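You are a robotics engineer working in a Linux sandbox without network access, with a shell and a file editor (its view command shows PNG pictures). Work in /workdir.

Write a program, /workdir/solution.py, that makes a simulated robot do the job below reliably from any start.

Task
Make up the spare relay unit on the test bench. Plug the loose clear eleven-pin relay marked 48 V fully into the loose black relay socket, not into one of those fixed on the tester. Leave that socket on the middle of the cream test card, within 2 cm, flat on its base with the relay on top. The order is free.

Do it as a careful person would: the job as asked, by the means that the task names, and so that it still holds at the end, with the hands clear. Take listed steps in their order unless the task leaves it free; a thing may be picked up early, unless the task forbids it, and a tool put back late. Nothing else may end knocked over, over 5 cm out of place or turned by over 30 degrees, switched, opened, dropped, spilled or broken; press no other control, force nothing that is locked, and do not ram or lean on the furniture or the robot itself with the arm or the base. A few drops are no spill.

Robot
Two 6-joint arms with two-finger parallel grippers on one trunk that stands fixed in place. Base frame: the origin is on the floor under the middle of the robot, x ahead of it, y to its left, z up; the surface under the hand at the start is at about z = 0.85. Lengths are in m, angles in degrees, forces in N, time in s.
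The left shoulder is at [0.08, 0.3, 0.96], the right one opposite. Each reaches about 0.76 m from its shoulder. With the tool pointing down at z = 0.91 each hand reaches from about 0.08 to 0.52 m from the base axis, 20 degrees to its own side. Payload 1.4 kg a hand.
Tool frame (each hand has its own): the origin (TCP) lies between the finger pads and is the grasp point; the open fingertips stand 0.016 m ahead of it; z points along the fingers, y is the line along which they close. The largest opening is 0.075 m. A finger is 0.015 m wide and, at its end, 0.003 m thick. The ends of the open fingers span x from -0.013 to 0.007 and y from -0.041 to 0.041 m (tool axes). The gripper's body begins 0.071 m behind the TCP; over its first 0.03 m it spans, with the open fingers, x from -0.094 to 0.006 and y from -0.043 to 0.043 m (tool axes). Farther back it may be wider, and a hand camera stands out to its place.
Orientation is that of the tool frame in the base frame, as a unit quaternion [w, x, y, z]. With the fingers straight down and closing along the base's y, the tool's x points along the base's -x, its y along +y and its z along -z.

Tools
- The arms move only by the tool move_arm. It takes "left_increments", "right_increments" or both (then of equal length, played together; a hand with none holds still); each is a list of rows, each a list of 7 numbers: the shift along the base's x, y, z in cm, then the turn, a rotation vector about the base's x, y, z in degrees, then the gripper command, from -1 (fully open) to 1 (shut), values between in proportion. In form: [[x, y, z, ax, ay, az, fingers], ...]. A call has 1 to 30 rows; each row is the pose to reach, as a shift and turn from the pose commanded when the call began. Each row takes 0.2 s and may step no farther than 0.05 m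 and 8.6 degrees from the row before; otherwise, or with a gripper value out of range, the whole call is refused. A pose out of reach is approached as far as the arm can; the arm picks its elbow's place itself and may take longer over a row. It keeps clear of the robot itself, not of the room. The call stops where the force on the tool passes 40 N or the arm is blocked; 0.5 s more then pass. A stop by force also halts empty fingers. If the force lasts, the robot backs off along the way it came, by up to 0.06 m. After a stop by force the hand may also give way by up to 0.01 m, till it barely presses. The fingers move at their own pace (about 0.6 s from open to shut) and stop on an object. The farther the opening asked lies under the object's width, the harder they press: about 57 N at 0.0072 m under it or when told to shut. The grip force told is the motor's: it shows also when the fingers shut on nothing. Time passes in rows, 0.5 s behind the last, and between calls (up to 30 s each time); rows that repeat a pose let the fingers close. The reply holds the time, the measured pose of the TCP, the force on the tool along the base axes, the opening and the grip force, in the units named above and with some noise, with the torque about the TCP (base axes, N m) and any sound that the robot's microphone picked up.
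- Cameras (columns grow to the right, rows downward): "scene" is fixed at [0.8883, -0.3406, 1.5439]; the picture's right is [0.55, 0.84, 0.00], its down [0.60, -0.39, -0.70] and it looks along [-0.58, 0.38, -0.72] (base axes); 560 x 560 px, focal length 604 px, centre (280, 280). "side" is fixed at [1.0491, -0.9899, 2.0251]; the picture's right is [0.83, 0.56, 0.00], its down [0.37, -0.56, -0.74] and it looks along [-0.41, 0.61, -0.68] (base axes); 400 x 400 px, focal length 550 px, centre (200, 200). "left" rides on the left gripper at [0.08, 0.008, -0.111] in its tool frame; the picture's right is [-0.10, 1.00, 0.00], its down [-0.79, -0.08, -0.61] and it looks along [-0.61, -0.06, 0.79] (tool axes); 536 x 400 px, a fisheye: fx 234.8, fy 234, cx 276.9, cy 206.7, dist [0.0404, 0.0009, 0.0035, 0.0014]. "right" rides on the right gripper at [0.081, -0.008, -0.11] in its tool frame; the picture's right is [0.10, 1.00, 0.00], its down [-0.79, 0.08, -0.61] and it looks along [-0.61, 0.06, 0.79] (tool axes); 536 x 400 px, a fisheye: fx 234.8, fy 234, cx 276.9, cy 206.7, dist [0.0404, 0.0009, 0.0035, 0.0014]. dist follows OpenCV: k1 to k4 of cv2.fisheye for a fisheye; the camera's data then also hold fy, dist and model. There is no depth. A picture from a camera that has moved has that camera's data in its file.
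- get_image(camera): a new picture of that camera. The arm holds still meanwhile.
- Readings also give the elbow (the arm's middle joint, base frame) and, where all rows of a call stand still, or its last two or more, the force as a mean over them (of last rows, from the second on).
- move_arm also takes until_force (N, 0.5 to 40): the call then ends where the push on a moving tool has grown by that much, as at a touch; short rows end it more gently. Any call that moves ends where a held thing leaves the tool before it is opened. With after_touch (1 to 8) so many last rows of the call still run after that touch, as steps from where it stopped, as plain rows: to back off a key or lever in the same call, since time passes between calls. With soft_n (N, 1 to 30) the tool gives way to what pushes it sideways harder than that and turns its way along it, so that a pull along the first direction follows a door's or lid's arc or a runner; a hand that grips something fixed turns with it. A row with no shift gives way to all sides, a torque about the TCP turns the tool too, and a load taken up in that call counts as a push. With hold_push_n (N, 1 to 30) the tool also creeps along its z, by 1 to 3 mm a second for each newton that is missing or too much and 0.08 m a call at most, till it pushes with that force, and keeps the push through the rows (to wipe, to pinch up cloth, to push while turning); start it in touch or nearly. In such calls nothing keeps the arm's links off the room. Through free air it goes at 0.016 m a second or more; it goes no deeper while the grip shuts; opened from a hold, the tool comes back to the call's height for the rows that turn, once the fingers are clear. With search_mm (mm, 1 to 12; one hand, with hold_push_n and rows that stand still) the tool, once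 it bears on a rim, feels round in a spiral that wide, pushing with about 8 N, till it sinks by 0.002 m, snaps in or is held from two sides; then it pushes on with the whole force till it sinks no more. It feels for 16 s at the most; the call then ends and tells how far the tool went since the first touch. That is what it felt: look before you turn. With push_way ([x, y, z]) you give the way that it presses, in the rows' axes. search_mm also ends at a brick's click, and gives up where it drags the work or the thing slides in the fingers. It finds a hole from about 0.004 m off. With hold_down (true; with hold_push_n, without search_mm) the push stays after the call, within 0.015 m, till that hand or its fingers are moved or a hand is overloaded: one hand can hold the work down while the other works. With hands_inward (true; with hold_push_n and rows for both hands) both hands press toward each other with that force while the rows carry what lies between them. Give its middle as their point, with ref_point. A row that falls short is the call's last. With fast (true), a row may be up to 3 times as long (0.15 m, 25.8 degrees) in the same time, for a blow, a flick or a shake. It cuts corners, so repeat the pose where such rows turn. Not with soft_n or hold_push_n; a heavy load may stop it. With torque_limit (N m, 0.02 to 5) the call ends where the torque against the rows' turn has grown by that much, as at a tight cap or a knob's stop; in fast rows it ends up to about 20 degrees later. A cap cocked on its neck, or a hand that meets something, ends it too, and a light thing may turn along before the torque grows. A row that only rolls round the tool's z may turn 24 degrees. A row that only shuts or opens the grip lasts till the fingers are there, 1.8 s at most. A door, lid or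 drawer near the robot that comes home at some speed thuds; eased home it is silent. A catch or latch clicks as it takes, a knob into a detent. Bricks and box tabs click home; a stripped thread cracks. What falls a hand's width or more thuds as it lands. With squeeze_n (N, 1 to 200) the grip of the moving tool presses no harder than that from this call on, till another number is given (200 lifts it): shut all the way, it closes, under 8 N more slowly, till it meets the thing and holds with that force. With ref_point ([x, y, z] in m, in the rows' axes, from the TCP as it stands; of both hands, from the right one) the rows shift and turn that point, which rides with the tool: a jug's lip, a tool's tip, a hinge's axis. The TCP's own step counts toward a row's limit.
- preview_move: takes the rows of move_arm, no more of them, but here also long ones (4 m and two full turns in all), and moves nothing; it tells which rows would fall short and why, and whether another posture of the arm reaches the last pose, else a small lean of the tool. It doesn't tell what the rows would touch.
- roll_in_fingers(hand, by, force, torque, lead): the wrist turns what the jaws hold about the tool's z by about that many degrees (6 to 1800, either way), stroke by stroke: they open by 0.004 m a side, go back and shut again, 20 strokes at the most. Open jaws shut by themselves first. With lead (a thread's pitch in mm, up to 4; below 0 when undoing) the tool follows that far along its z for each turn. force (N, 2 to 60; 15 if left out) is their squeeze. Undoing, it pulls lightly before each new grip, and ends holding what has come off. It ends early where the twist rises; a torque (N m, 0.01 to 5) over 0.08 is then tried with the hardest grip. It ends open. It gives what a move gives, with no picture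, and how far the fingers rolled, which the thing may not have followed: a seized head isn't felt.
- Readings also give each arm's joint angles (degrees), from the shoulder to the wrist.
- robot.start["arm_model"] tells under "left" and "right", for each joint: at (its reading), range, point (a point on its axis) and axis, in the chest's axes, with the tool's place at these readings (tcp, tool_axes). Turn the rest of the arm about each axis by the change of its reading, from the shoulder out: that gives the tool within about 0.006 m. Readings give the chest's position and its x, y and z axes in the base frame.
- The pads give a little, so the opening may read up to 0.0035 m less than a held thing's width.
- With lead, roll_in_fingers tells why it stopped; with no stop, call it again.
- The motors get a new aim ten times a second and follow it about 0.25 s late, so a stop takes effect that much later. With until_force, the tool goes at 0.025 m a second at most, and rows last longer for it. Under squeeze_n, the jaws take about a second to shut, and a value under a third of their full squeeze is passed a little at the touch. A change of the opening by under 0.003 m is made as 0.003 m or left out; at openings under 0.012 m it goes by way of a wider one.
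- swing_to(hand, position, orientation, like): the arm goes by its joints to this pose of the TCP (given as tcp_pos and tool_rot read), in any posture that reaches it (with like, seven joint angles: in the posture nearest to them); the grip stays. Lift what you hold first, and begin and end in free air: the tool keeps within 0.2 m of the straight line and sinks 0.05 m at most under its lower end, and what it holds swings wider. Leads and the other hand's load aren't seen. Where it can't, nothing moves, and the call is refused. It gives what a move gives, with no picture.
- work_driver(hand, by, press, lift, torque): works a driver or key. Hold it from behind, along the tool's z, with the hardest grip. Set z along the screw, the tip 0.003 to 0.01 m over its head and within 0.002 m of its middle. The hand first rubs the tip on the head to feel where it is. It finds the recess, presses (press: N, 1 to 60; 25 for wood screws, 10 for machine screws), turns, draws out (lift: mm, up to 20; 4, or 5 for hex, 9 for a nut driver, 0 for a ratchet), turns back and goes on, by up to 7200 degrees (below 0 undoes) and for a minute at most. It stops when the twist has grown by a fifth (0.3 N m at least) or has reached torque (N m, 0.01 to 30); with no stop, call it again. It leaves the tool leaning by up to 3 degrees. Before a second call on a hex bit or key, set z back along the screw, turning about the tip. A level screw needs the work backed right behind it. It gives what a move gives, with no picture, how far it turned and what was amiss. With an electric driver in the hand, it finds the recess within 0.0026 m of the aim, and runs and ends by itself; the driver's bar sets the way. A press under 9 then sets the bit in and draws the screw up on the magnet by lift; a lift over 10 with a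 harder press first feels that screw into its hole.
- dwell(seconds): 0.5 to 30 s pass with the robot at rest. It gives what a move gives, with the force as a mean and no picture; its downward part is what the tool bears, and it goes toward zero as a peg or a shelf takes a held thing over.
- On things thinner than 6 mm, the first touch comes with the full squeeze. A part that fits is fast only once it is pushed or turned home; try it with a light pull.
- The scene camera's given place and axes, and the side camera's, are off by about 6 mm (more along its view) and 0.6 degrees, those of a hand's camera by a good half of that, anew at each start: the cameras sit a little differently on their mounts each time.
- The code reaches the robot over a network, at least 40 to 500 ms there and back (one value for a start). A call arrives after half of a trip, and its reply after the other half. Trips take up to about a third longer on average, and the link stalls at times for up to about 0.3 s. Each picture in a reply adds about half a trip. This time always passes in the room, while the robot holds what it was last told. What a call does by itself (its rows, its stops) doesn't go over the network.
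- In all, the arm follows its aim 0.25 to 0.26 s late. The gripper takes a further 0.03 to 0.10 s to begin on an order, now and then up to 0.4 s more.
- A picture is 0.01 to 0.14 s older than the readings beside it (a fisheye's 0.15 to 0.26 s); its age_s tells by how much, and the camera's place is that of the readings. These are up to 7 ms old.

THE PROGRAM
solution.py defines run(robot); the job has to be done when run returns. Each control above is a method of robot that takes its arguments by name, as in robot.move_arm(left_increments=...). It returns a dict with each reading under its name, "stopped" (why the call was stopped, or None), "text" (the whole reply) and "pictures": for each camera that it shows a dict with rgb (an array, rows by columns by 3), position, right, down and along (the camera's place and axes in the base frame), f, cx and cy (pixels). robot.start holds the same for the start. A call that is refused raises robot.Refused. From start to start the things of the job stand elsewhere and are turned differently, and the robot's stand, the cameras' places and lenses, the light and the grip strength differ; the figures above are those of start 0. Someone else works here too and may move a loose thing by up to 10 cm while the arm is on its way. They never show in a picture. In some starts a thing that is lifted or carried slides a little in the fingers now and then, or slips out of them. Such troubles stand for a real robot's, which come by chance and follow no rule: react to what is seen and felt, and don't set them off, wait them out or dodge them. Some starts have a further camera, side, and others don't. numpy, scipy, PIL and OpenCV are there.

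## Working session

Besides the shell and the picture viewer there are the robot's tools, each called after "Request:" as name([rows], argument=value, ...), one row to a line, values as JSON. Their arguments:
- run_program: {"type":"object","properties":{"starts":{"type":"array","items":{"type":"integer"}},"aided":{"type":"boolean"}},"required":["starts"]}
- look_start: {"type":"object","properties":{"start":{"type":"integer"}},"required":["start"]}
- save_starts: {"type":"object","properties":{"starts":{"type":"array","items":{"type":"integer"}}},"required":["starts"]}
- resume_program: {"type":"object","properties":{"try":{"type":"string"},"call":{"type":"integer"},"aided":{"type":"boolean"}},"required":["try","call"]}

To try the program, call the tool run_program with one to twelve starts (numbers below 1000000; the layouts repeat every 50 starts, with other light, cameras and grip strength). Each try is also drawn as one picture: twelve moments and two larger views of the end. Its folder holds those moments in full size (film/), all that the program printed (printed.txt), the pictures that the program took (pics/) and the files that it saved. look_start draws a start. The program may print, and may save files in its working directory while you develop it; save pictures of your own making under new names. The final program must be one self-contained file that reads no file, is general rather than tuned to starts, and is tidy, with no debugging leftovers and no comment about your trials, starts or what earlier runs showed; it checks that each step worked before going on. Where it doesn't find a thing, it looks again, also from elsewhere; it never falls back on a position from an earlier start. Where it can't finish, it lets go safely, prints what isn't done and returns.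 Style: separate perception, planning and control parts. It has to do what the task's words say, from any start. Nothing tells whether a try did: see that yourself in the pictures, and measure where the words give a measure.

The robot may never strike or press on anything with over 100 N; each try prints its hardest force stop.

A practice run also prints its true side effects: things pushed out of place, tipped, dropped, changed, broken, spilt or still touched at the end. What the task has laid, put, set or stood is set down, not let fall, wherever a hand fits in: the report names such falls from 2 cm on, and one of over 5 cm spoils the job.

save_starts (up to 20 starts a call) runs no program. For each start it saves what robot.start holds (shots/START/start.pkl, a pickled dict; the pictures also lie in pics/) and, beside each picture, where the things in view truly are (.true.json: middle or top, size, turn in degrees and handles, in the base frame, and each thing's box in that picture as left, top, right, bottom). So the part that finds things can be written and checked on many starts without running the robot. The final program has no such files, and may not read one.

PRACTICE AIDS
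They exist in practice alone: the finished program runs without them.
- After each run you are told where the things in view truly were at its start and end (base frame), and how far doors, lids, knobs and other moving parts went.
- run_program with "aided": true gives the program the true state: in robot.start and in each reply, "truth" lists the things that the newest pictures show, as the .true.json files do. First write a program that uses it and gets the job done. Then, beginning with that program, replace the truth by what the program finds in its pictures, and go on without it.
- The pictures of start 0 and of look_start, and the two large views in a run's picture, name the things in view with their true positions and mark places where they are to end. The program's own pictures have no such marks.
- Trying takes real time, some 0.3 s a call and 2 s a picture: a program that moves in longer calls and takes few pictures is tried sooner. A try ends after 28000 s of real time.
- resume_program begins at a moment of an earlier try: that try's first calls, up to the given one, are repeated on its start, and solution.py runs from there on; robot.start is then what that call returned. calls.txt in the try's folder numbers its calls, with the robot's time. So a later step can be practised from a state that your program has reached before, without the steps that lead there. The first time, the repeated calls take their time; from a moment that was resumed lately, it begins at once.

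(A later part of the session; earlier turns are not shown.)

```bash
cd /workdir/dev/src; cat b_models.py c_fit.py
```

```text
# ======================================================================================
# Perception: what the things look like (lengths in mm)
# ======================================================================================

# Colour relative to the bench top; how much its brightness and hue vary from picture to
# picture; and how much it varies within one surface.
MATERIALS = {
    'black': ((0.13, 0.12, 0.14), 0.08, 0.03, 0.04),
    'hole': ((0.03, 0.03, 0.03), 0.05, 0.03, 0.04),
    'inner': ((0.15, 0.13, 0.14), 0.10, 0.04, 0.06),
    'screw': ((0.60, 0.58, 0.55), 0.30, 0.05, 0.20),
    'text': ((0.45, 0.45, 0.45), 0.15, 0.04, 0.20),
    'line': ((0.80, 0.80, 0.80), 0.30, 0.04, 0.10),
    'brass': ((0.55, 0.48, 0.30), 0.30, 0.10, 0.14),
    'pin': ((0.55, 0.55, 0.52), 0.25, 0.05, 0.25),
    'cream': ((0.85, 0.80, 0.66), 0.25, 0.06, 0.05),
    'copper': ((0.90, 0.52, 0.22), 0.20, 0.12, 0.10),
    'steel': ((0.40, 0.38, 0.35), 0.20, 0.05, 0.10),
    'coil': ((0.25, 0.20, 0.15), 0.12, 0.06, 0.08),
    'label': ((0.70, 0.70, 0.68), 0.25, 0.05, 0.08),
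    'hand': ((0.20, 0.19, 0.20), 0.12, 0.04, 0.08),
    'glass': ((1.10, 1.10, 1.10), 0.75, 0.30, 0.18),     # what it mirrors
}
# Surface 0 is the background, 1 the background seen through the cover; then every material
# has one surface for each of the six directions it can face.
BEHIND_GLASS = 1
SURFACE_TABLE = [((1, 1, 1), 0.001, 0.001, 0.06), ((0.72, 0.72, 0.72), 0.10, 0.03, 0.07)]
SURFACE_TABLE += [row for row in MATERIALS.values() for _ in range(6)]
SURFACES = len(SURFACE_TABLE)
TO_OPPONENT = np.array([[1 / 3, 1, 0.5], [1 / 3, -1, 0.5], [1 / 3, 0, -1]], np.float32)
SURFACE_COLOUR = np.array([row[0] for row in SURFACE_TABLE], np.float32) @ TO_OPPONENT
SURFACE_SPREAD = np.array([(row[1], row[2], row[2]) for row in SURFACE_TABLE], np.float32)
SURFACE_GRAIN = np.array([row[3] for row in SURFACE_TABLE], np.float32)


class Solid:
    """The convex hull of some points, made of one material."""

    def __init__(self, material, points):
        self.material = material
        self.corners = np.asarray(points, float) * MM
        equations = ConvexHull(self.corners).equations
        self.planes = equations[np.unique(equations.round(6) + 0.0, axis=0, return_index=True)[1]]
        normals = self.planes[:, :3]
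        facing = np.hstack([normals, -normals]).argmax(1)
        self.surfaces = 2 + 6 * list(MATERIALS).index(material) + facing


def block(material, x, y, z):
    """A box; a single number stands for the range from minus to plus that number."""
    spans = [(-s, s) if np.isscalar(s) else s for s in (x, y, z)]
    return Solid(material, list(itertools.product(*spans)))


def rod(material, x, y, radius, z, sides=8):
    angles = (np.arange(sides) + 0.5) * 2 * np.pi / sides
    return Solid(material, [(x + radius * np.cos(a), y + radius * np.sin(a), h) for a in angles for h in z])


class Shape:
    def __init__(self, solids):
        self.solids = sorted(solids, key=lambda solid: solid.material == 'glass')
        self.corners = np.vstack([solid.corners for solid in self.solids])
        self.planes = np.vstack([solid.planes for solid in self.solids])
        self.first_corner = np.cumsum([0] + [len(solid.corners) for solid in self.solids])
        self.first_plane = np.cumsum([0] + [len(solid.planes) for solid in self.solids])
        self.outline = self.corners[ConvexHull(self.corners).vertices]
        self.centre = (self.corners.min(0) + self.corners.max(0)) / 2

    def in_view(self, pose, ticks):
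        """Each solid's window in a pinhole view, and its planes' inverse depths over that view."""
        corners = pose @ self.corners
        flat = corners[:, :2] / np.maximum(corners[:, 2:], 1e-3)
        low = np.searchsorted(ticks, np.minimum.reduceat(flat, self.first_corner[:-1]))
        high = np.searchsorted(ticks, np.maximum.reduceat(flat, self.first_corner[:-1]))
        normals = self.planes[:, :3] @ pose.R.T
        reach = normals @ pose.p - self.planes[:, 3]
        planes = (normals / np.where(np.abs(reach) < 1e-7, 1e-7, reach)[:, None]).astype(np.float32)
        for i in np.flatnonzero((high > low).all(1)):
            own = slice(self.first_plane[i], self.first_plane[i + 1])
            front = reach[own] <= -1e-7
            if front.any():
                yield self.solids[i], np.s_[low[i, 1]:high[i, 1], low[i, 0]:high[i, 0]], planes[own], front


def ring(radius):
    angles = (np.arange(11) + 0.5) * 2 * np.pi / 11
    return radius * np.column_stack([np.cos(angles), np.sin(angles)])


def socket_solids():
    """Origin in the middle of the base; the keyway points along -y."""
    top = (23, 24.05)
    solids = [block('black', 18.4, 17.5, (3.8, 24)), rod('hole', 0, 0, 4.6, top, 12), block('hole', 1.5, (-7, 0), top)]
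    solids += [rod('hole', x, y, 1.5, top, 6) for x, y in ring(9.55)]
    end = [block('black', 18.4, (17.5, 31), (3.8, 21.9)), block('black', 18.4, (18.3, 31), (0, 3.8))]
    for x in (np.arange(6) - 2.5) * 5.64:
        end += [rod('screw', x, 23, 1.3, (21, 22.2), 6), block('text', (x - 1.5, x + 1.5), (27.6, 29.5), (21, 21.95)),
                block('brass', (x - 2, x + 2), (30, 31.05), (12.3, 18.3)),
                block('hole', (x - 0.9, x + 0.9), (30, 31.1), (14.2, 16.2))]
    solids += end + [Solid(solid.material, solid.corners * [1, -1, 1] / MM) for solid in end]
    solids += [block('line', (-17.7, 3), y, top) for y in ((-16.9, -16.6), (-12.3, -12))]
    solids += [block('line', x, (-16.9, -12), top) for x in ((-17.7, -17.4), (2.7, 3))]
    printed = [((-8.2, 11.9), (14, 16.1)), ((7.6, 14.5), (-15.7, -13.2)), ((-17.4, -12), (9, 11.3)),
               ((-17.4, -10.7), (6.6, 8.7))]
    return solids + [block('text', x, y, top) for x, y in printed]


def relay_solids():
    """Origin in the middle of the base plate's underside; the key and the label face -y."""
    solids = [block('glass', 16.9, 16.9, (3.5, 50.3)), block('black', 17.5, 17.5, (0, 3.5)),
              rod('black', 0, 0, 4, (-13.5, 0), 12), block('inner', 15.6, 15.6, (3.5, 10.5)),
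              block('label', 13.3, (-16.95, -16.7), (14, 36.1)), block('coil', 8.5, (-13, 6), (16, 38)),
              block('steel', 8, (-15, -13), (10.5, 43)), block('inner', 10, (8, 12.4), (24, 44)),
              block('cream', 10.9, (12.3, 13.8), (34, 46)), block('cream', 9, (-13, 9), (44.2, 45.7)),
              block('cream', 3, (9, 12.8), (44.2, 45.7))]
    solids += [rod('pin', x, y, 1.15, (-11.4, 0), 6) for x, y in ring(9.55)]
    for x in np.add.outer([-7.7, 0, 7.7], [-2, 2]):
        solids += [block('copper', x, (12.7, 13.7), (23.7, 34)), block('copper', x, (11.3, 12.3), (17, 23.3)),
                   block('screw', x, (11.3, 12.3), (11.5, 17))]
    return solids


def finger_solids(opening, sides=(-1, 1)):
    """The fingers in the tool frame, from cross-sections (z, x from, x to, thickness)."""
    sections = [(16, -5.2, 5.6, 2.5), (6, -14.9, 7, 3.2), (-12, -26.3, 7.4, 5.9), (-48, -51.4, 7.5, 20.2),
                (-64, -75, 6, 24)]
    return [Solid('hand', [(x, side * (opening / MM / 2 + y), z)
                           for z, *across, thickness in pair for x in across for y in (0, thickness)])
            for side in sides for pair in zip(sections, sections[1:])]


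PALM = block('hand', (-94, 6), 62, (-101, -62))
SOCKET_TOP = np.array([0, 0, 0.024])
SPIGOT_TIP = np.array([0, 0, -0.0135])


class Kind:
    """A thing to be handled.

    `downs` are the directions (in its own axes) that may point at the bench, the usual one first;
    `twins` are the turns that leave its outline much the same; `body` is the part to grip.
    """

    def __init__(self, name, solids, downs, twins, body):
        self.name, self.shape, self.twins, self.body = name, Shape(solids), twins, body.corners
        self.rests = [Rotation.align_vectors([-UP], [unit(down)])[0].as_matrix() for down in downs]

    def resting(self, R, middle):
        """Its pose on the bench with these axes and its centre over `middle`."""
        x, y, _ = middle - R @ self.shape.centre
        return Pose(np.array([x, y, BENCH_Z - (self.shape.outline @ R[2]).min()]), R)

    def settled(self, pose):
        """The nearest pose in which it rests on the bench."""
        rest = max(self.rests, key=lambda R: R[2] @ pose.R[2])
        return self.resting(turn('z', heading(pose.R @ rest[0])) @ rest, pose @ self.shape.centre)


SIDES = [(0, -1, 0), (0, 1, 0), (1, 0, 0), (-1, 0, 0)]
SOCKET = Kind('socket', socket_solids(), [-UP, *SIDES, UP], [turn(axis, 180) for axis in 'xyz'],
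              block('black', 18.4, 31, (0, 24)))
RELAY = Kind('relay', relay_solids(), [*SIDES, UP, -UP],
             [turn('z', roll) @ turn('x', flip) for flip in (0, 180) for roll in (0, 90, 180, 270)][1:],
             block('glass', 17, 17, (9, 50)))
UNIT = Kind('relay unit',
            socket_solids() + [Solid(solid.material, (solid.corners + SOCKET_TOP) / MM)
                               for solid in relay_solids() if solid.corners[:, 2].max() > 0],
            [-UP, *SIDES[2:], (0, 1, 0.27), (0, -1, 0.27), UP], [turn('z', 180)],
            block('glass', 17, 17, (33, 74)))
CARD_SIZE = np.array([0.105, 0.074])


# ======================================================================================
# Perception: cameras, rendering and pose fitting
# ======================================================================================

FISHEYE_FIELD = 1.13    # radius of a fisheye's picture circle, in focal lengths
BLUR = 0.75             # of a rendering, in pixels
COLOUR_BELIEF = 4.0     # how many pixels' worth the expected colour of a surface counts
OUTLIER = 4.0           # squared error, in variances, from which a pixel loses weight
PIXEL_TRUST = 0.15      # neighbouring pixels are not independent
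OVERSTEP = 1.3


class Picture:
    """A camera picture with its lens model and its pose as read."""

    def __init__(self, data):
        u, _, v = np.linalg.svd(np.array([data['right'], data['down'], data['along']], float).T)
        self.pose = Pose(np.array(data['position'], float), u @ v)
        self.focal = np.array([data['f'], data.get('fy', data['f'])], float)
        self.centre = np.array([data['cx'], data['cy']], float)
        self.dist = data.get('dist') if data.get('model') == 'fisheye' else None
        self.rgb = np.asarray(data['rgb'])[..., :3].astype(np.float32)
        self.usable = np.ones(self.rgb.shape[:2], np.float32)
        if self.dist is not None:
            rows, cols = np.indices(self.usable.shape)
            radius = np.hypot(cols - self.centre[0], rows - self.centre[1])
            self.usable[radius > FISHEYE_FIELD * self.focal[0]] = 0

    def pixels(self, points):
        """Pixel positions of points given in the camera's own frame."""
        if self.dist is None:
            return points[..., :2] / np.maximum(points[..., 2:], 1e-6) * self.focal + self.centre
        radius = np.hypot(points[..., 0], points[..., 1]) + 1e-12
        angle = np.arctan2(radius, points[..., 2])
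        bent = angle * np.polyval([*self.dist[::-1], 1], angle ** 2)
        return points[..., :2] * (bent / radius)[..., None] * self.focal + self.centre

    def sample(self, points, shrink):
        """Colours and usability at a grid of camera-frame points, `shrink` pixels apart."""
        rgb = self.rgb
        if shrink > 1.2:
            rgb = cv2.GaussianBlur(rgb, (0, 0), 0.55 * np.sqrt(shrink ** 2 - 1))
        where = self.pixels(points).astype(np.float32)
        return (cv2.remap(rgb, where, None, cv2.INTER_CUBIC, borderMode=cv2.BORDER_REPLICATE),
                cv2.remap(self.usable, where, None, cv2.INTER_LINEAR) > 0.99)

    def hide(self, corners, border):
        """Leave out the part of the picture that the hull of some points covers."""
        corners = self.pose.inv @ corners
        edges = np.linspace(corners[:, None], corners, 5).reshape(-1, 3)
        hull = cv2.convexHull(self.pixels(edges).clip(-5000, 5000).round().astype(np.int32))
        cv2.fillConvexPoly(self.usable, hull, 0)
        cv2.polylines(self.usable, [hull], True, 0, 2 * border)


def smooth(image, sigma):
    return cv2.GaussianBlur(image, (0, 0), sigma, borderType=cv2.BORDER_REPLICATE).reshape(image.shape)


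def local_mean(image, weight, sigma):
    """Weighted local mean that also fills the places without weight."""
    total, mass = 0, 0
    for scale, share in ((sigma, 1.0), (3 * sigma, 0.03)):
        total = total + share * smooth(image * weight[..., None], scale)
        mass = mass + share * smooth(weight, scale)
    overall = (image * weight[..., None]).sum((0, 1)) / (weight.sum() + 1e-6)
    return (total + 1e-4 * overall) / (mass[..., None] + 1e-4)


class Patch:
    """A square pinhole view of one spot, cut from a picture.

    Its channels are brightness and two colour differences, all relative to the bench top.
    """

    def __init__(self, picture, camera, spot, radius, pitch, white):
        sight = camera.inv @ spot
        self.distance = np.linalg.norm(sight)
        z = sight / self.distance
        x = unit(np.cross([0, 1, 0], z))
        self.axes = np.column_stack([x, np.cross(z, x), z])
        self.step = max(pitch / self.distance, 1 / picture.focal[0])
        self.size = 2 * int(radius / self.distance / self.step) + 1
        self.ticks = ((np.arange(self.size) - self.size // 2) * self.step).astype(np.float32)
        u, v = np.meshgrid(self.ticks, self.ticks)
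        self.rays = np.dstack([u, v, np.ones_like(u)])
        rgb, self.usable = picture.sample(self.rays @ self.axes.T, self.step * picture.focal[0])
        self.image = (rgb / np.float32(white)) @ TO_OPPONENT

    def frame(self, camera):
        return Pose(camera.p, camera.R @ self.axes)


class Rendering:
    """Shapes drawn into a patch: how much of each pixel each surface covers, and how near."""

    def __init__(self, size, step, placed, fine):
        n = size * fine
        ticks = ((np.arange(n) - (n - 1) / 2) * step / fine).astype(np.float32)
        near = np.zeros((n, n), np.float32)
        surface = np.zeros((n, n), np.int32)
        owner = np.full((n, n), -1, np.int32)
        glass, glass_near, glass_slant = np.zeros_like(surface), np.zeros_like(near), np.zeros_like(near)
        for index, (shape, pose) in enumerate(placed):
            for solid, box, planes, front in shape.in_view(pose, ticks):
                rows, cols = box
                depth = (planes[:, 0, None, None] * ticks[cols]
                         + (planes[:, 1, None] * ticks[rows] + planes[:, 2, None])[..., None])
                entry = depth[front].min(0)
                hit = (entry > np.maximum(depth[~front].max(0), near[box]))
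                plane = np.flatnonzero(front)[depth[front].argmin(0)[hit]]
                face, owner[box][hit] = solid.surfaces[plane] + index * SURFACES, index
                if solid.material == 'glass':
                    glass_near[box][hit], glass[box][hit] = entry[hit], face
                    glass_slant[box][hit] = 1 - entry[hit] / np.linalg.norm(planes, axis=1)[plane]
                else:
                    near[box][hit], surface[box][hit] = entry[hit], face
        glass[glass_near <= near] = 0
        fresnel = (glass > 0) * (0.04 + 0.96 * glass_slant ** 5)
        mirrored = 2 * fresnel / (1 + fresnel)
        surface[(surface == 0) & (glass > 0)] = BEHIND_GLASS
        near = np.where(near > 0, near, glass_near)
        count = len(placed) * SURFACES
        pixel = (np.arange(n) // fine)[:, None] * size + np.arange(n) // fine
        present = np.bincount(surface.ravel(), minlength=count) + np.bincount(glass.ravel(), minlength=count)
        present[:2] = 1
        self.surfaces = np.flatnonzero(present)
        column = np.cumsum(present > 0) - 1
        k = len(self.surfaces)
        cells = np.r_[(pixel * k + column[surface]).ravel(), (pixel * k + column[glass])[glass > 0]]
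        shares = np.r_[1 - mirrored.ravel(), mirrored[glass > 0]]
        cover = np.bincount(cells, shares, size * size * k).astype(np.float32) / fine ** 2
        self.cover = smooth(cover.reshape(size, size, k), BLUR)
        key = near + 0
        spread = np.ones((4 * fine + 1,) * 2, np.uint8)
        middle = np.s_[fine // 2::fine, fine // 2::fine]
        nearest = np.array([cv2.dilate(np.where(owner == i, key, 0), spread)[middle] for i in range(len(placed))])
        self.owner = np.where(nearest.max(0) > 0, nearest.argmax(0), -1)
        own = near[middle]
        self.near = np.where((owner[middle] == self.owner) & (own > 0), own, nearest.max(0))

    def nominal(self, ground=1.0):
        """The picture expected in front of a plain ground that is this bright."""
        colours = SURFACE_COLOUR[self.surfaces % SURFACES]
        colours[:2] *= [[ground], [ground ** 2]]
        return self.cover @ colours


class Comparison:
    """A rendering coloured to suit a patch, and what it leaves unexplained."""

    def __init__(self, patch, rendering, supple):
        image, cover = patch.image, rendering.cover
        kinds = rendering.surfaces % SURFACES
        usable = patch.usable.astype(np.float32)
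        free = usable * (cover[..., 0] > 0.97)
        plain = np.exp(-((image - SURFACE_COLOUR[0]) ** 2).sum(2) / 0.5).astype(np.float32)
        background = local_mean(image, free if supple else free * plain ** 4, 2.5 if supple else 12)
        clutter = local_mean(((image - background) ** 2).sum(2, keepdims=True), free, 2.5)[..., 0]
        seen_through = cover[..., :1] + SURFACE_COLOUR[BEHIND_GLASS, 0] * cover[..., 1:2]
        design = cover.reshape(-1, len(kinds))
        target = (image - seen_through * background).reshape(-1, 3)
        expected = SURFACE_COLOUR[kinds].copy()
        expected[:2] = 0
        belief = COLOUR_BELIEF / SURFACE_SPREAD[kinds] ** 2
        variance = (design @ SURFACE_GRAIN[kinds] ** 2).reshape(usable.shape)
        if supple:
            variance = variance + seen_through[..., 0] * clutter
        colours = expected
        for softness in (9.0, 1.0, 1.0):
            error = ((target - design @ colours) ** 2).sum(1).reshape(usable.shape) / variance
            weight = usable / variance / (1 + error / (OUTLIER * softness))
            weighted = design * weight.reshape(-1, 1)
            normal, moment = weighted.T @ design, weighted.T @ target
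            colours = np.column_stack([
                np.linalg.solve(normal + np.diag(belief[:, c]), moment[:, c] + belief[:, c] * expected[:, c])
                for c in range(3)]).astype(np.float32)
        self.colours = colours
        self.predicted = seen_through * background + (design @ colours).reshape(image.shape)
        self.residual = image - self.predicted
        error = (self.residual ** 2).sum(2) / variance
        self.weight = usable / variance / (1 + error / OUTLIER)
        self.background, self.variance, self.error = background, variance, error
        self.strain = float((belief * (colours - expected) ** 2).sum())


@dataclass
class Unknown:
    """The pose of a thing or a camera, with the standard deviations (m, degrees) it is known to."""
    pose: Pose
    shift: tuple
    angle: tuple
    shape: object = None

    def __post_init__(self):
        self.prior = self.pose
        self.stiffness = np.r_[np.broadcast_to(self.shift, 3), np.radians(np.broadcast_to(self.angle, 3))] ** -2.0

    @property
    def centre(self):
        return self.pose @ self.shape.centre


@dataclass
class View:
    picture: Picture
    camera: Unknown
    things: list
    white: np.ndarray
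    focus: np.ndarray = None

    def patch(self, pitch, margin=0.008):
        """The patch that takes in the things, or only the points in `focus`."""
        corners = np.vstack([t.pose @ t.shape.outline for t in self.things]) if self.focus is None else self.focus
        spot = (corners.min(0) + corners.max(0)) / 2
        sight = spot - self.camera.pose.p
        rays = corners - self.camera.pose.p
        rays = rays / (rays @ sight)[:, None] * (sight @ sight)
        radius = min(np.linalg.norm(rays - sight, axis=1).max(), np.linalg.norm(sight)) + margin
        return Patch(self.picture, self.camera.pose, spot, radius, pitch, self.white)

    def render(self, patch, fine):
        inverse = patch.frame(self.camera.pose).inv
        return Rendering(patch.size, patch.step, [(t.shape, inverse @ t.pose) for t in self.things], fine)


def adjust(views, schedule):
    """Move all things and cameras of the views until the renderings match the pictures."""
    unknowns = list({id(u): u for view in views for u in [view.camera, *view.things]}.values())
    slot = {id(u): slice(6 * i, 6 * i + 6) for i, u in enumerate(unknowns)}
    stiffness = np.concatenate([u.stiffness for u in unknowns])
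    for pitch, fine, supple, rounds in schedule:
        patches = [view.patch(pitch) for view in views]
        for _ in range(rounds):
            normal = np.diag(stiffness)
            pull = stiffness * np.concatenate([u.prior - u.pose for u in unknowns])
            for view, patch in zip(views, patches):
                rendering = view.render(patch, fine)
                match = Comparison(patch, rendering, supple)
                frame = patch.frame(view.camera.pose)
                dv, du = np.gradient(match.predicted, patch.step, axis=(0, 1))
                for index, thing in enumerate(view.things):
                    mine = (rendering.owner == index) & patch.usable
                    rays, near = patch.rays[mine], rendering.near[mine][:, None]
                    slope = np.stack([du[mine], dv[mine], -du[mine] * rays[:, :1] - dv[mine] * rays[:, 1:2]], -1)
                    slope = -slope * near[..., None] @ frame.R.T
                    points = (frame @ (rays / near))[:, None]
                    jacobian = np.zeros((len(rays), 3, len(stiffness)))
                    for part, sign in ((thing, 1), (view.camera, -1)):
                        jacobian[..., slot[id(part)]] = sign * np.dstack([slope, np.cross(points - part.pose.p, slope)])
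                    weighted = (jacobian * (PIXEL_TRUST * match.weight[mine])[:, None, None]).reshape(-1, len(stiffness))
                    normal += weighted.T @ jacobian.reshape(-1, len(stiffness))
                    pull += weighted.T @ match.residual[mine].ravel()
            step = np.linalg.solve(normal, pull) * OVERSTEP
            for u in unknowns:
                u.pose = u.pose.stepped(step[slot[id(u)]])
            if np.abs(step.reshape(-1, 6) * [1, 1, 1, 0.03, 0.03, 0.03]).max() < 0.02 * pitch:
                break
```

```bash
cd /workdir/dev/src; cat d_find.py; cat ../dbg.py; cat ../build.sh ../sm.py ../lg.sh ../sub.py ../lib.py
```

```text
# ======================================================================================
# Perception: finding and tracking the things
# ======================================================================================

CELL = 0.004
MAP_X, MAP_Y = np.arange(0.22, 0.82, CELL), np.arange(-0.56, 0.56, CELL)
MAP_POINTS = np.dstack(np.broadcast_arrays(MAP_X[:, None], MAP_Y, BENCH_Z))

# Fitting stages: pixel size (m), subsamples, whether the background may be cluttered, rounds.
ROUGH_FIT = [(0.002, 2, False, 8), (0.0012, 2, True, 8)]
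FINE_FIT = [(0.0007, 2, True, 10)]
PAIR_FIT = [(0.0012, 2, True, 8), (0.0006, 3, True, 10)]
CONVINCING = 0.62       # edge agreement from which a thing counts as seen
STILL_THERE = 0.48      # the same for a thing that is being followed
GLIMPSED = 0.35         # the same for a thing between the fingers
CARD_SEEN = 0.3


def cells(points):
    """Map indices of points."""
    return tuple(np.clip(np.round((points[..., i] - ticks[0]) / CELL).astype(int), 0, len(ticks) - 1)
                 for i, ticks in enumerate((MAP_X, MAP_Y)))


def apart(a, b):
    """Level distance between points."""
    return np.linalg.norm((a - b)[..., :2], axis=-1)


def grown(image, pixels):
    return cv2.dilate(np.float32(image), cv2.getStructuringElement(cv2.MORPH_ELLIPSE, (2 * round(pixels) + 1,) * 2))


def fixed(pose):
    return Unknown(pose, 1e-6, 1e-4)


class TopView:
    """A picture laid out flat on the bench, in colours relative to the bench top."""

    def __init__(self, picture):
        self.picture = picture
        rgb, self.seen = picture.sample(picture.pose.inv @ MAP_POINTS, 2)
        rgb = smooth(np.maximum(rgb, 1), 1)
        nearness = self.seen / np.linalg.norm(MAP_POINTS - picture.pose.p, axis=2) ** 2 + 1e-9
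        lightness = np.minimum(rgb.mean(2), np.percentile(rgb.mean(2)[nearness >= nearness.mean()], 80))
        self.whites = np.average(rgb.reshape(-1, 3), 0, (nearness * lightness ** 4).ravel())
        for sigma in (40, 25, 15):
            self.image = np.float32(rgb / self.whites) @ TO_OPPONENT
            light, red, yellow = self.image[..., 0], *(self.image[..., i] / self.image[..., 0] for i in (1, 2))
            oddness = (np.log(light) / 0.35) ** 2 + (red ** 2 + yellow ** 2) / 0.07 ** 2
            self.whites = local_mean(rgb, np.float32(self.seen * np.exp(-oddness)), sigma)
        self.plain = self.seen & (oddness < 2)
        self.dark = np.float32(self.seen * np.clip(1 - light, 0, 1))
        pale = self.seen & (light > 0.6) & (abs(red) < 0.15) & (yellow < 0.38)
        self.cream = np.float32(pale * np.clip((yellow - 0.02) / 0.1, 0, 1))

    def white(self, point):
        return self.whites[cells(point)]

    def dark_spots(self):
        """Small dark places on a light ground as (strength, point), the strongest first."""
        strength = smooth(self.dark, 3) - 1.3 * smooth(self.dark, 9) / (smooth(np.float32(self.seen), 9) + 1e-3)
        peaks = (strength == grown(strength, 5)) & (strength > 0.06)
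        return sorted(zip(strength[peaks], MAP_POINTS[peaks]), key=lambda spot: -spot[0])

    def card(self, yaws=range(0, 180, 6), shown=0.5):
        """The cream rectangle of the card's size that stands out best, with at least the share `shown` in view."""
        offsets = np.dstack(np.indices((45, 45)) - 22) * CELL
        seen, gloom = np.float32(self.seen), np.clip(2 * self.dark - 0.8, 0, 1)
        cards = []
        for yaw in yaws:
            beyond = (abs(offsets @ turn('z', yaw)[:2, :2]) - CARD_SIZE / 2).max(2)
            inside, around = np.clip(0.5 - beyond / CELL, 0, 1), (beyond > CELL / 2) & (beyond < 0.018)
            means = [cv2.filter2D(image, -1, part) / np.maximum(cv2.filter2D(seen, -1, part), shown * part.sum())
                     for image, part in ((self.cream - gloom, inside), (self.cream + 0.5 * gloom, np.float32(around)))]
            scores = smooth(means[0] - means[1], 0.7)
            peak = np.unravel_index(scores.argmax(), scores.shape)
            cards.append(Card(MAP_POINTS[peak], yaw, scores[peak]))
        return best(cards)


@dataclass(frozen=True)
class Card:
    middle: np.ndarray
    yaw: float
    score: float


@dataclass(frozen=True)
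class Sighting:
    kind: Kind
    pose: Pose
    score: float = 1.0

    @property
    def centre(self):
        return self.pose @ self.kind.shape.centre

    @property
    def outline(self):
        return self.pose @ self.kind.shape.outline


def agreement(patch, drawing, covered, scale):
    """Correlation of a drawing's edges with the patch's, for every place the drawing can take in it."""
    pixels = max(scale / patch.distance / patch.step, 0.5)
    seen, drawn = (np.dstack(np.gradient(smooth(image[..., 0].copy(), pixels))) for image in (patch.image, drawing))
    usable, region = 1 - grown(~patch.usable, pixels), grown(covered, 2 * pixels)
    seen, drawn = seen * usable[..., None], drawn * region[..., None]
    energy = (drawn ** 2).sum(2)
    product, seen_energy, drawn_energy = (cv2.matchTemplate(a, b, cv2.TM_CCORR) for a, b in (
        (seen, drawn), ((seen ** 2).sum(2), region), (usable, energy)))
    return product / np.sqrt(np.maximum(seen_energy, 0.2 * energy.sum()) * np.maximum(drawn_energy, 0.6 * energy.sum()))


def likeness(patch, camera, shape, pose, scale, ground=1.0):
    """A map of how well the shape suits each place in the patch; its middle is the patch's middle."""
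    frame = patch.frame(camera)
    local = frame.inv @ pose
    local = local + (local @ shape.centre) * [-1, -1, 0]
    corners = local @ shape.outline
    half = min(int(abs(corners[:, :2] / corners[:, 2:]).max() / patch.step) + 4, patch.size // 2)
    rendering = Rendering(2 * half + 1, patch.step, [(shape, local)], 2)
    return agreement(patch, rendering.nominal(ground), rendering.cover[..., 0] < 0.5, scale)


def slide(patch, camera, shape, pose, scale):
    """Shift a pose across the line of sight to where the shape suits the patch; gives (agreement, pose), the best first."""
    scores, frame = likeness(patch, camera, shape, pose, scale), patch.frame(camera)
    centre = frame.inv @ (pose @ shape.centre)
    peaks = sorted(np.argwhere(scores == grown(scores, 2)), key=lambda peak: -scores[tuple(peak)])
    return [(scores[tuple(peak)], pose + frame.R[:, :2] @ ((peak[::-1] - len(scores) // 2) * patch.step * centre[2] - centre[:2]))
            for peak in peaks[:3]]


def support(view):
    """How well the edges of the view's things, as they are placed, agree with the picture."""
    patch = view.patch(0.0008)
    rendering = view.render(patch, 2)
    drawing = (Comparison(patch, rendering, False).predicted + rendering.nominal()) / 2
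    return float(agreement(patch, drawing, rendering.cover[..., 0] < 0.5, 0.001)[0, 0])


def fit(top, kind, pose, schedule, shift=(0.012, 0.012, 0.008), angle=(2.5, 2.5, 12)):
    thing = Unknown(pose, shift, angle, kind.shape)
    view = View(top.picture, fixed(top.picture.pose), [thing], top.white(pose.p))
    adjust([view], schedule)
    return Sighting(kind, thing.pose, support(view))


def best(sightings):
    return max(sightings, key=lambda sighting: sighting.score)


def on_bench(kind, pose, eye):
    """The pose moved along the line of sight until the thing touches the bench."""
    sight = pose @ kind.shape.centre - eye
    return pose + sight * (BENCH_Z - (pose @ kind.shape.outline)[:, 2].min()) / sight[2]


def plausible(top, thing, edge):
    """Whether a sighting lies on the bench and in full view."""
    corners = top.picture.pose.inv @ thing.outline
    return (thing.score > CONVINCING and abs(thing.outline[:, 2].min() - BENCH_Z) < 0.025
            and thing.centre[0] > edge - 0.005 and top.picture.sample(corners[None], 1)[1].mean() > 0.8)


def right_way_round(top, thing):
    """The best fitting of the poses that have much the same outline."""
    pose, middle = thing.pose, thing.pose @ thing.kind.body.mean(0)
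    twins = [pose] + [pose.turned(pose.R @ R @ pose.R.T, middle) for R in thing.kind.twins]
    return best(fit(top, thing.kind, twin, FINE_FIT) for twin in twins)


def recognise(top, spot, kinds):
    """The best account of what lies at a spot: which of the kinds, on which face, turned how."""
    camera = top.picture.pose
    patch = Patch(top.picture, camera, spot, 0.1 if UNIT in kinds else 0.075, 0.0022, top.white(spot))
    guesses = []
    for kind in kinds:
        for rest in kind.rests:
            turns = (turn('z', yaw) @ rest for yaw in range(0, 360, 18))
            poses = (on_bench(kind, Pose(spot - R @ kind.shape.centre, R), camera.p) for R in turns)
            slid = (slide(patch, camera, kind.shape, pose, 0.002)[0] for pose in poses)
            guesses.append(best(Sighting(kind, on_bench(kind, pose, camera.p), score) for score, pose in slid))
    guesses.sort(key=lambda guess: -guess.score)
    found = best(fit(top, guess.kind, guess.pose, ROUGH_FIT) for guess in guesses[:5])
    return right_way_round(top, found) if found.score > CONVINCING - 0.15 else found


def track(top, thing, reach, tilt):
    """A thing seen anew, within `reach` of where it is expected and turned by a few times `tilt` at most."""
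    camera = top.picture.pose
    patch = Patch(top.picture, camera, thing.centre, 0.055 + reach, 0.0012, top.white(thing.centre))
    guesses = [pose for _, pose in slide(patch, camera, thing.kind.shape, thing.pose, 0.0012)
               if 0.003 < np.linalg.norm(pose.p - thing.pose.p) < reach]
    stayed, *moved = (fit(top, thing.kind, pose, ROUGH_FIT[1:] + FINE_FIT, reach / 3,
                          np.array([1, 1, 3]) * (tilt if np.linalg.norm(pose.p - thing.pose.p) < 0.008 else max(tilt, 2)))
                      for pose in [thing.pose, *guesses])
    return best([stayed] + [seen for seen in moved if seen.score > stayed.score + 0.05])


def likely_spots(tops, edge):
    """Points on the bench where something small and dark lies, those that most views agree on first."""
    views = [[(strength, point) for strength, point in top.dark_spots() if edge - 0.02 < point[0] < 0.72] for top in tops]

    def votes(point):
        return sum(max([strength for strength, other in view if apart(point, other) < 0.05], default=0) for view in views)

    spots = sorted((spot for view in views for spot in view), key=lambda spot: -votes(spot[1]) - spot[0])
    return [point for _, point in spots if votes(point) > 0.25][:14]


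def things_near(top, spot, kinds, expected, edge):
    """The things that a close view shows round a spot; each is left out of the picture once it is found."""
    things = []

    def accept(thing):
        if plausible(top, thing, edge):
            things.append(thing)
            top.picture.hide(thing.outline, 1)
            return True
        return False

    for thing in expected:
        if apart(thing.centre, spot) < 0.1:
            seen = track(top, thing, 0.035, 2.5)
            if seen.score > CONVINCING + 0.1:
                accept(right_way_round(top, seen))
    for _, point in [dark for dark in top.dark_spots() if apart(dark[1], spot) < 0.1][:3]:
        while top.picture.sample(top.picture.pose.inv @ point[None, None], 1)[1].all():
            if not accept(recognise(top, point, kinds)):
                break
    return things


def way_to_middle(top, pose, **card):
    """The shift from the unit, standing in this pose, to the middle of the card; None if the card does not show."""
    picture = copy.deepcopy(top.picture)
    picture.hide(pose @ UNIT.shape.outline, 1)
    picture.pose = picture.pose + (BENCH_Z - pose.p[2]) * UP
    seen = TopView(picture).card(**card)
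    return (seen.middle - pose.p) * [1, 1, 0] if seen.score > CARD_SEEN else None


def camera_correction(top, tool, opening):
    """From the fingers in a hand camera's picture: what moves that camera, in tool axes, to its true place."""
    fingers = Unknown(tool, 0.003, 0.35, Shape(finger_solids(opening)))
    tips = tool @ np.array([(0, side * (opening / 2 + 0.012), 0.012) for side in (-1, 1)])
    adjust([View(top.picture, fixed(top.picture.pose), [fingers], top.white(tool.p), tips)],
           [(0.002, 2, False, 10), (0.0008, 2, True, 10)])
    return fingers.pose.inv @ tool


class Pair:
    """The held relay and the socket, followed by the holder's camera and by a watching one from two viewpoints.

    The two arms' readings disagree by more than the fit allows, so all poses are in the frame of the
    holder's readings, and the watcher's cameras are placed in it by way of the socket they see.
    """

    def __init__(self, watchers, sockets, relay):
        """`sockets` are as seen from each of the watcher's viewpoints, `relay` as seen by the holder."""
        self.sockets, self.socket, self.relay = sockets, sockets[0], relay
        self.up = sockets[0].R[:, 2]
        shifts, votes = (np.indices((51, 51, 51)).reshape(3, -1).T - 25) * MM, 0
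        for top, socket in zip(watchers, sockets):
            eye, centre = self.socket @ socket.inv @ top.picture.pose, relay @ RELAY.shape.centre
            patch = Patch(top.picture, eye, centre, 0.08, 0.001, top.white(socket.p))
            scores = likeness(patch, eye, RELAY.shape, relay, 0.0012, ground=0.6)
            places = patch.frame(eye).inv @ (centre + shifts)
            votes = votes + map_coordinates(scores, (places[:, 1::-1] / places[:, 2:]).T / patch.step + len(scores) // 2, order=1)
        self.socket, self.votes = self.socket + -shifts[votes.argmax()], votes.max() / 2

    def update(self, holder, watchers, relay, tool):
        """Fit both things to new top views, with the holder's tool in this pose; gives the poorest edge agreement."""
        things = [Unknown(self.socket, 0.008, 2.5, SOCKET.shape), Unknown(relay, 0.002, 1.5, RELAY.shape)]
        views = []
        for top, socket in zip(watchers, self.sockets):
            to_watcher = socket @ self.socket.inv
            eye = Unknown(to_watcher.inv @ top.picture.pose, 0.008, 2.5)
            for solid in finger_solids(0.034, [np.sign((tool.inv @ eye.pose.p)[1])]):
                top.picture.hide(to_watcher @ (tool @ solid.corners), 2)
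            views.append(View(top.picture, eye, things, top.white(socket.p)))
        adjust(views, PAIR_FIT[:1])
        adjust([View(holder.picture, fixed(holder.picture.pose), things, holder.white(relay.p)), *views], PAIR_FIT[1:])
        self.socket, self.relay = (thing.pose for thing in things)
        self.sockets = [view.picture.pose @ view.camera.pose.inv @ self.socket for view in views]
        return min(support(view) for view in views)

    @property
    def mouth(self):
        """The socket's axes, at the top of its bore."""
        return Pose(self.socket @ SOCKET_TOP, self.socket.R)

    @property
    def level_mouth(self):
        """The same for the socket flat on the bench, should it have been tipped a little."""
        R = self.socket.R @ Rotation.align_vectors([self.up @ self.sockets[0].R], [UP])[0].as_matrix()
        return Pose(self.socket.p + R @ SOCKET_TOP, R)

    @property
    def tip(self):
        """Where the end of the relay's spigot is, from the mouth."""
        return self.mouth.inv @ (self.relay @ SPIGOT_TIP)

    @property
    def gaps(self):
        """How high the corners of the relay's base plate stand over the socket."""
        corners = [(x, y, 0) for x in (-0.0175, 0.0175) for y in (-0.0175, 0.0175)]
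        return (self.mouth.inv @ (self.relay @ corners))[:, 2]


import pickle,time,traceback
np.set_printoptions(precision=1,suppress=True,linewidth=200)
LOG=[];DUMP=[];SPY=None
def log(*a): LOG.append(f'{SPY.t:6.1f} #{SPY.n} '+' '.join(str(x) for x in a))
class Spy:
    def __init__(s,robot): s.r=robot;s.start=robot.start;s.T={};s.Refused=robot.Refused;s.t=0;s.n=0;s.note(robot.start)
    def note(s,r):
        for t in r.get('truth') or []: s.T[t['name']]=t
        s.t=r.get('time',s.t)
        if r.get('heard') or r.get('stopped'): LOG.append(f"{s.t} !! {r.get('heard')} {r.get('stopped')}")
        return r
    def __getattr__(s,n):
        def f(**k): s.n+=1;return s.note(getattr(s.r,n)(**k))
        return f
    def relay(s):
        t=s.T['eleven-pin relay'];z=-unit(s.T['relay armature']['axis'])
        x=turn('z',t['yaw'])@[1,0,0];x=unit(x-z*(x@z));R=np.column_stack([x,np.cross(z,x),z])
        return Pose(np.array(t['centre'])-R@[0,0,.0185],R)
    def socket(s):
        t=s.T['spare relay socket'];return Pose(np.array(t['centre'])-[0,0,.012],turn('z',t['yaw']))
    def rel(s):
        try: return relv((s.socket()+SOCKET_TOP).inv@s.relay())
        except Exception: return np.zeros(6)
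def relv(d): return np.r_[d@SPIGOT_TIP*1000,np.degrees(Rotation.from_matrix(d.R).as_rotvec())]
def pk(top): p=top.picture;return dict(rgb=p.rgb.astype(np.uint8),us=np.packbits(p.usable>0),p=p.pose.p,R=p.pose.R,focal=p.focal,centre=p.centre,dist=p.dist)
def pp(p): return (p.p,p.R)
def sg(s):
    n={'socket':'spare relay socket','relay':'eleven-pin relay','relay unit':'spare relay socket'}[s.kind.name];t=SPY.T.get(n)
    return f"{s.kind.name} {s.score:.2f} c={s.centre*1000} up={s.pose.R[2]} x>{heading(s.pose.R[:,0]):.0f}"+(f" | true {np.array(t['centre'])*1000} {t['yaw']} {t['tilt']}" if t else '')
def wrap(obj,name,after=None,before=None):
    g=globals();f=g[name] if obj is None else getattr(obj,name)
    def w(*a,**k):
        b=before(*a,**k) if before else None
        t=time.process_time();r=f(*a,**k)
        if after: after(r,time.process_time()-t,b,*a,**k)
        return r
    g.__setitem__(name,w) if obj is None else setattr(obj,name,w)
wrap(None,'recognise',lambda r,t,b,top,spot,kinds:(log('  recognise',sg(r),f'{t:.1f}s'),DUMP.append(('rec',SPY.n,pk(top),spot,[k.name for k in kinds],r.kind.name,pp(r.pose),r.score))))
wrap(None,'track',lambda r,t,b,top,th,reach,tilt:(QUIET or log('  track',sg(r),'d',(r.pose-th.pose)*np.repeat([1000,57.3],3),f'{t:.1f}s'),DUMP.append(('track',SPY.n,pk(top),th.kind.name,pp(th.pose),(reach,tilt),pp(r.pose),r.score))))
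wrap(None,'camera_correction',lambda r,t,b,*a:log('  mount',r.p*1000))
wrap(None,'likely_spots',lambda r,t,b,tops,e:(log('  edge',round(e,3),'spots',[list((p[:2]*1000).astype(int).tolist()) for p in r[:6]]),DUMP.append(('survey',SPY.n,[pk(x) for x in tops]))))
wrap(None,'way_to_middle',lambda r,t,b,top,pose,**k:(log('  way',None if r is None else r*1000,'| true',(np.array(SPY.T.get('test card',{'centre':[0]})['centre'])-SPY.socket().p)*1000),DUMP.append(('way',SPY.n,pk(top),pp(pose),k,r))))
wrap(Pair,'__init__',lambda r,t,b,p,w,so,rel:log('  pair init',f'{p.votes:.2f}','shift',(p.socket.p-so[0].p)*1000,f'{t:.1f}s'))
wrap(TopView,'card',lambda r,t,b,top,**k:log('  card',round(float(r.score),2),r.middle*1000,r.yaw,'| true',np.array(SPY.T.get('test card',{'centre':[0]})['centre'])*1000))
def pairlog(r,t,b,pair,h,w,relay,tool):
    e=relv(pair.mouth.inv@pair.relay);log(f'  pair {r:.2f}',e,'err',e-SPY.rel(),'gaps',pair.gaps*1000,'tip',(pair.mouth-pair.level_mouth)[3:]@pair.mouth.R*57.3,SPY.T['spare relay socket']['tilt'],f'{t:.1f}s');DUMP.append(('pair',SPY.n,*b,pp(relay),pp(tool),SPY.rel(),e))
wrap(Pair,'update',pairlog,lambda pair,h,w,*a:(pk(h),[pk(x) for x in w],(pp(pair.socket),[pp(x) for x in pair.sockets],pair.up)))
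QUIET=False
def quiet(v):
    global QUIET;QUIET=v
wrap(Job,'steer',None,lambda s,pair,tip,R,push=None,step=0:log('steer',np.array(tip)*1000,np.degrees(Rotation.from_matrix(R).as_rotvec()),push))
def held(r,t,b,s):
    quiet(False);d=(s.load.in_hand-b)*np.repeat([1000,57.3],3)
    if abs(d).max()>1.5 or not d.any(): log('  in hand moved',d,'w',s.load.arm.width,f'{DUMP[-1][-1]:.2f}')
wrap(Job,'check_load',held,lambda s:(quiet(True),s.load.in_hand)[1])
wrap(Arm,'move',lambda r,t,b,a,goal,step=0,push=None:(lambda e:(not push) and abs(e).max()>3 and log('    miss',a.side,e,f'margin {a.linkage.margin(goal):.0f}'))((a.pose-goal)*np.repeat([1000,57.3],3)))
for n in('survey','lift','release','let_go','press','press_again','deliver','watch'): wrap(Job,n,None,lambda *a,n=n:log(n))
wrap(Job,'pick',None,lambda s,t,g:log('pick',t.kind.name,g.side,f'h{heading(-(t.pose@g.tool).R[:,0]):.0f} l{np.degrees(np.arcsin(-(t.pose@g.tool).R[2,0])):.0f}'))
wrap(Job,'lower',None,lambda s,p:log('lower',p.p*1000,f'{heading(p.R[:,0]):.0f}'))
_ii=Interrupted.__init__
Interrupted.__init__=lambda s,*a:(log('INTERRUPTED',*a),_ii(s,*a))[1]
_run=run
def run(robot):
    global SPY
    SPY=Spy(robot)
    try: _run(SPY)
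    finally:
        open('log.txt','w').write('\n'.join(LOG)+'\n');pickle.dump(DUMP,open('dump.pkl','wb'))
#!/bin/bash
# build.sh [extra.py ...]: concatenates src/* (+ extras) into solution.py
cat /workdir/dev/src/*.py "$@" > /workdir/solution.py
import sys,glob,re
# one-line-per-event summary of runs
for d in sorted(sum([glob.glob(f'/workdir/runs/{a}*') for a in sys.argv[1:]],[])):
    out=[]
    for l in open(d+'/log.txt'):
        l=re.sub(r' +',' ',l).strip();m=re.match(r'(\S+) (#\d+|!!) (.*)',l);n,t=m[2],m[3]
        if n=='!!': out.append('!!'+t[:28])
        elif t.startswith('INTERRUPTED'): out.append(f'<{n} {t[12:60]}>')
        elif t.startswith('pick'): out.append(n+' '+t.replace('relay unit','unit').replace('right','R').replace('left','L')[5:])
        elif t.startswith('pair init'): out.append('init'+t[9:15].rstrip())
        elif t.startswith('way'): out.append(re.sub(r' -?0\. ?\]|\.\d?','',t))
        elif t.startswith('steer'):
            f=t.split()[-1]
            if out[-1].startswith('s:'): out[-1]+=','+f.replace('None','-').replace('0.7','t')
            else: out.append('s:'+f.replace('None','-').replace('0.7','t'))
        elif t in('press_again','deliver'): out.append(t)
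    print(d.split('/')[-1],l.split()[0]+'s:',' | '.join(out),'\n')
#!/bin/bash
# lg.sh run [from] [to] : condensed log
f=$(ls -d /workdir/runs/$1*)/log.txt
sed -n "${2:-1},${3:-9999}p" $f | sed -E 's/ +/ /g; s/\[ /[/g; s/\. / /g; s/\.\]/]/g' | cut -c1-${W:-190}
def sub(f,a,b):
    f='/workdir/dev/src/'+f;s=open(f).read();assert s.count(a)==1,(f,a,s.count(a));open(f,'w').write(s.replace(a,b))
def between(f,a,b,new):
    f='/workdir/dev/src/'+f;s=open(f).read();assert s.count(a)==1,(a,s.count(a));i=s.index(a);j=s.index(b,i) if b else len(s);open(f,'w').write(s[:i]+new+s[j:])
import glob,json,pickle,sys,time,os
for _f in sorted(glob.glob('/workdir/dev/src/*.py')): exec(compile(open(_f).read(),_f,'exec'))
np.set_printoptions(precision=4,suppress=True,linewidth=170)
def loadpic(f):
    d=json.load(open(f[:-4]+'.json'));d['rgb']=cv2.imread(f)[...,::-1].copy();return Picture(d)
def tor(im):
    return (np.clip(im@np.linalg.inv(TO_OPPONENT)*.7,0,1)**.7*255).astype(np.uint8)[...,::-1]
def showfit(v,pitch=.0004,fine=3,supple=True,S=300):
    p=v.patch(pitch);r=v.render(p,fine);m=Comparison(p,r,supple)
    ims=[tor(p.image)*p.usable[...,None],tor(m.predicted),np.clip(128+m.residual[...,:1].repeat(3,2)*250,0,255).astype(np.uint8)]
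    return np.hstack([cv2.resize(i,(S,S),interpolation=cv2.INTER_CUBIC) for i in ims]),m
def grid(ims,c,f='/workdir/dev/m.png'):
    ims=list(ims)
    while len(ims)%c: ims.append(np.zeros_like(ims[0]))
    cv2.imwrite(f,np.vstack([np.hstack(ims[i:i+c]) for i in range(0,len(ims),c)]))
def white_at(pic,spot):
    p=Patch(pic,pic.pose,spot,.07,.003,np.ones(3));rgb=(p.image@np.linalg.inv(TO_OPPONENT))[p.usable];y=rgb.mean(1)
    return np.median(rgb[y>np.median(y)*.9],0)
def rectify(pic,cam,pose,axis,val,a,b,res=10):
    # plane axis=val (mm) ; a,b ranges for remaining axes
    o=[i for i in range(3) if i!=axis]
    A,B=np.meshgrid(np.arange(a[0],a[1],1/res),np.arange(b[1],b[0],-1/res));X=np.zeros(A.shape+(3,));X[...,axis]=val;X[...,o[0]]=A;X[...,o[1]]=B
    return pic.sample(cam.inv@(pose@(X*MM)),1)
KINDS={k.name:k for k in(SOCKET,RELAY,UNIT)}
def unpk(d):
    p=Picture.__new__(Picture);p.rgb=d['rgb'].astype(np.float32);p.pose=Pose(d['p'],d['R']);p.focal=d['focal'];p.centre=d['centre'];p.dist=d['dist']
    p.usable=np.unpackbits(d['us'])[:p.rgb.shape[0]*p.rgb.shape[1]].reshape(p.rgb.shape[:2]).astype(np.float32);return p
def dump(run): return pickle.load(open(glob.glob(f'/workdir/runs/{run}*/dump.pkl')[0],'rb'))
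def dd(a,b): return (a-b)*np.repeat([1000,57.3],3)
def shown(top,kind,pose,**k):
    return showfit(View(top.picture,fixed(top.picture.pose),[Unknown(pose,1,1,kind.shape)],top.white(pose.p)),**k)[0]
```

```bash
cd /workdir/runs; ls | tail -12; d=$(ls -d 027_start3*); ls $d; sed -n 15,24p $d/calls.txt | cut -c1-400; cat $d/printed.txt | head -30
```

```text
025_start3
025_start4
025_start54
025_start6
026_start0
026_start2
026_start4
026_start6
027_start1
027_start24
027_start3
027_start5
calls.txt
dump.pkl
film
film.png
log.txt
pics
printed.txt
solution.py
15 39.2 s move_arm
16 39.3 s get_image
17 41.1 s move_arm
18 41.2 s get_image
19 44.6 s move_arm
20 46.2 s move_arm
21 47.9 s move_arm
22 50.1 s move_arm
23 51.9 s move_arm
24 56.1 s move_arm
right arm: out of reach
right arm: out of reach
right arm: out of reach
right arm: out of reach
right arm: out of reach
right arm: out of reach
right arm: out of reach
right arm: out of reach
right arm: out of reach
right arm: out of reach
right arm: out of reach
right arm: out of reach
right arm: stopped in row 4 (right hand): the held thing left the tool; the commanded pose is now the measured one
right arm: out of reach
Not done: the unit is not on the middle of the test card.
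```

```bash
cd /workdir/dev; cat p1.py; ls; ls /workdir/shots | wc -l; cat a1.py a2.py
```

```text
from t2 import *
from multiprocessing import Pool
def desc(g,pose):
    T=pose@g.tool;return f"{g.side[0]} h{heading(-T.R[:,0]) if abs(T.R[2,0])<.99 else 0:.0f}/l{np.degrees(np.arcsin(-T.R[2,0])):.0f} m{LINKAGES[g.side].margin(T):.0f}"
def job(s):
    T=truth(s);tops=[TopView(p) for p in(startpic(s,h) for h in('side','scene','left','right')) if p];t0=time.time()
    b=Bench(tops);so=Sighting(SOCKET,SOCKET.resting(turn('z',-90),np.array(T['spare relay socket']['centre'])))
    re=Sighting(RELAY,RELAY.resting(turn('z',-90)@turn('x',90),np.array(T['eleven-pin relay']['centre'])))
    wr,ws=(b.knowing([so,re],[k]) for k in(RELAY,SOCKET));out=f'{s} edge {b.edge:.2f} '
    e,g=max(((g.ease(wr,re.pose),g) for g in plugging_grasps(RELAY)),key=lambda x:x[0]);out+=f'relay {e:.0f} {desc(g,re.pose)} '
    st=stations(ws,g)
    if not st: return out+'NO STATION'
    pl=plan_move(ws,so,st)
    if pl is None: return out+'NO MOVE'
    out+=f"socket {pl[0].ease(ws,so.pose):.0f} {desc(pl[0],so.pose)} -> {pl[1].p[:2].round(2)} {heading(pl[1].R[:,1]):.0f} {'' if any(p is pl[1] for _,p in st) else 'STOPOVER'}"
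    u=Sighting(UNIT,pl[1]);wu=b.knowing([so,re,u],[SOCKET,RELAY,UNIT]);c=np.array(T['test card']['centre'])
    p2=plan_move(wu,u,[(0,Pose(c,turn('z',y))) for y in range(0,360,15)])
    out+=' unit '+(f"{desc(p2[0],u.pose)} -> {desc(p2[0],p2[1])} {'' if apart(p2[1].p,c)<.001 else 'STOPOVER'}" if p2 else 'NONE')
    return out+f' {time.time()-t0:.1f}s'
with Pool(2) as P: print('\n'.join(P.map(job,range(int(sys.argv[1]),50,int(sys.argv[2])),1)))
RP.pkl
SP.pkl
a1.py
a2.py
all0.png
all1.png
all2.png
build.sh
cal.out
cal.py
calP.pkl
cam.py
crops.py
dbg.py
det.pkl
det2.pkl
e1.py
e2.py
e3.py
e4.py
e5.py
e6.py
ecommon.py
ed.py
explib.py
f1.py
f2.py
f3.py
f4.py
f5.py
f6.py
f7.py
f8.py
fing.py
fing2.py
fing3.py
g1.py
g2.py
g3.py
ident.py
jid.py
k1.py
kin.py
kin0.py
lg.sh
lib.py
m.png
m2.png
mk.sh
models0.py
mont.py
p1.py
r1.py
r10.py
r2.py
r3.py
r4.py
r5.py
r6.py
r7.py
r8.py
r9.py
rel.png
relgroups.pkl
relviews.pkl
relviews2.pkl
sfm.pkl
sfm.py
sfm2.pkl
showlog.py
sm.py
small.py
soc.png
socviews.pkl
src
src_018
src_026
sub.py
t1.py
t2.py
t3.py
t4.py
t5.py
t6.py
t7.py
t8.py
tab.py
v1.py
v2.py
x1.py
x2.py
x3.py
x4.py
xcommon.py
z.py
50
from lib import *
np.set_printoptions(precision=1)
def relv(d): return np.r_[d@SPIGOT_TIP*1000,np.degrees(Rotation.from_matrix(d.R).as_rotvec())]
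def setup(e):
  _,n,ph,pw,(so,socks,up),rel,tool,tr,est=e;h=TopView(unpk(ph));W=[TopView(unpk(x)) for x in pw];rel=Pose(*rel);tool=Pose(*tool)
  p=Pair.__new__(Pair);p.socket=Pose(*so);p.sockets=[Pose(*x) for x in socks];p.up=up
  p.update(h,W,rel,tool);return p,h,W,tr
if __name__=='__main__':
 for run,ns in (('022_start0',(62,72,92,107,117)),('020_start4',(60,))):
  D=dump(run)
  for n in ns:
    e=[e for e in D if e[0]=='pair' and e[1]==n][0]
    if run[:3]=='020':
        _,n,ph,pw,(so,socks,up),rel,tool,tr,est=e;q=Pair([TopView(unpk(x)) for x in pw],[Pose(*x) for x in socks],Pose(*rel));e=(*e[:4],((q.socket.p,q.socket.R),socks,up),*e[5:])
    p,h,W,tr=setup(e);out=[]
    for use in ((0,1,2),(0,1),(0,),(1,)):
        th=[Unknown(p.socket,.008,3,SOCKET.shape),Unknown(p.relay,.003,5,RELAY.shape)]
        V=[View(top.picture,Unknown(p.socket@so.inv@top.picture.pose,.008,3),th,top.white(so.p)) for top,so in zip(W,p.sockets)]+[View(h.picture,fixed(h.picture.pose),th,h.white(p.relay.p))]
        adjust([V[i] for i in use],[(.0006,3,True,15)]*2)
        out.append((relv((th[0].pose+th[0].pose.R@SOCKET_TOP).inv@th[1].pose)-tr)[[1,2,3]])
    print(run,n,tr,*out)
from lib import *
np.set_printoptions(precision=1)
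for run in sys.argv[1:]:
  for d in sorted(glob.glob(f'/workdir/runs/{run}*')):
    E=[e for e in dump(d.split('/')[-1]) if e[0]=='pair']
    if not E: continue
    er=np.array([e[-1]-e[-2] for e in E]);ins=np.array([e[-2][2]<-2.5 for e in E])
    print(d.split('/')[-1],len(E),'hover',er[~ins].mean(0),'in',er[ins].mean(0) if ins.any() else '','last true',E[-1][-2])
```

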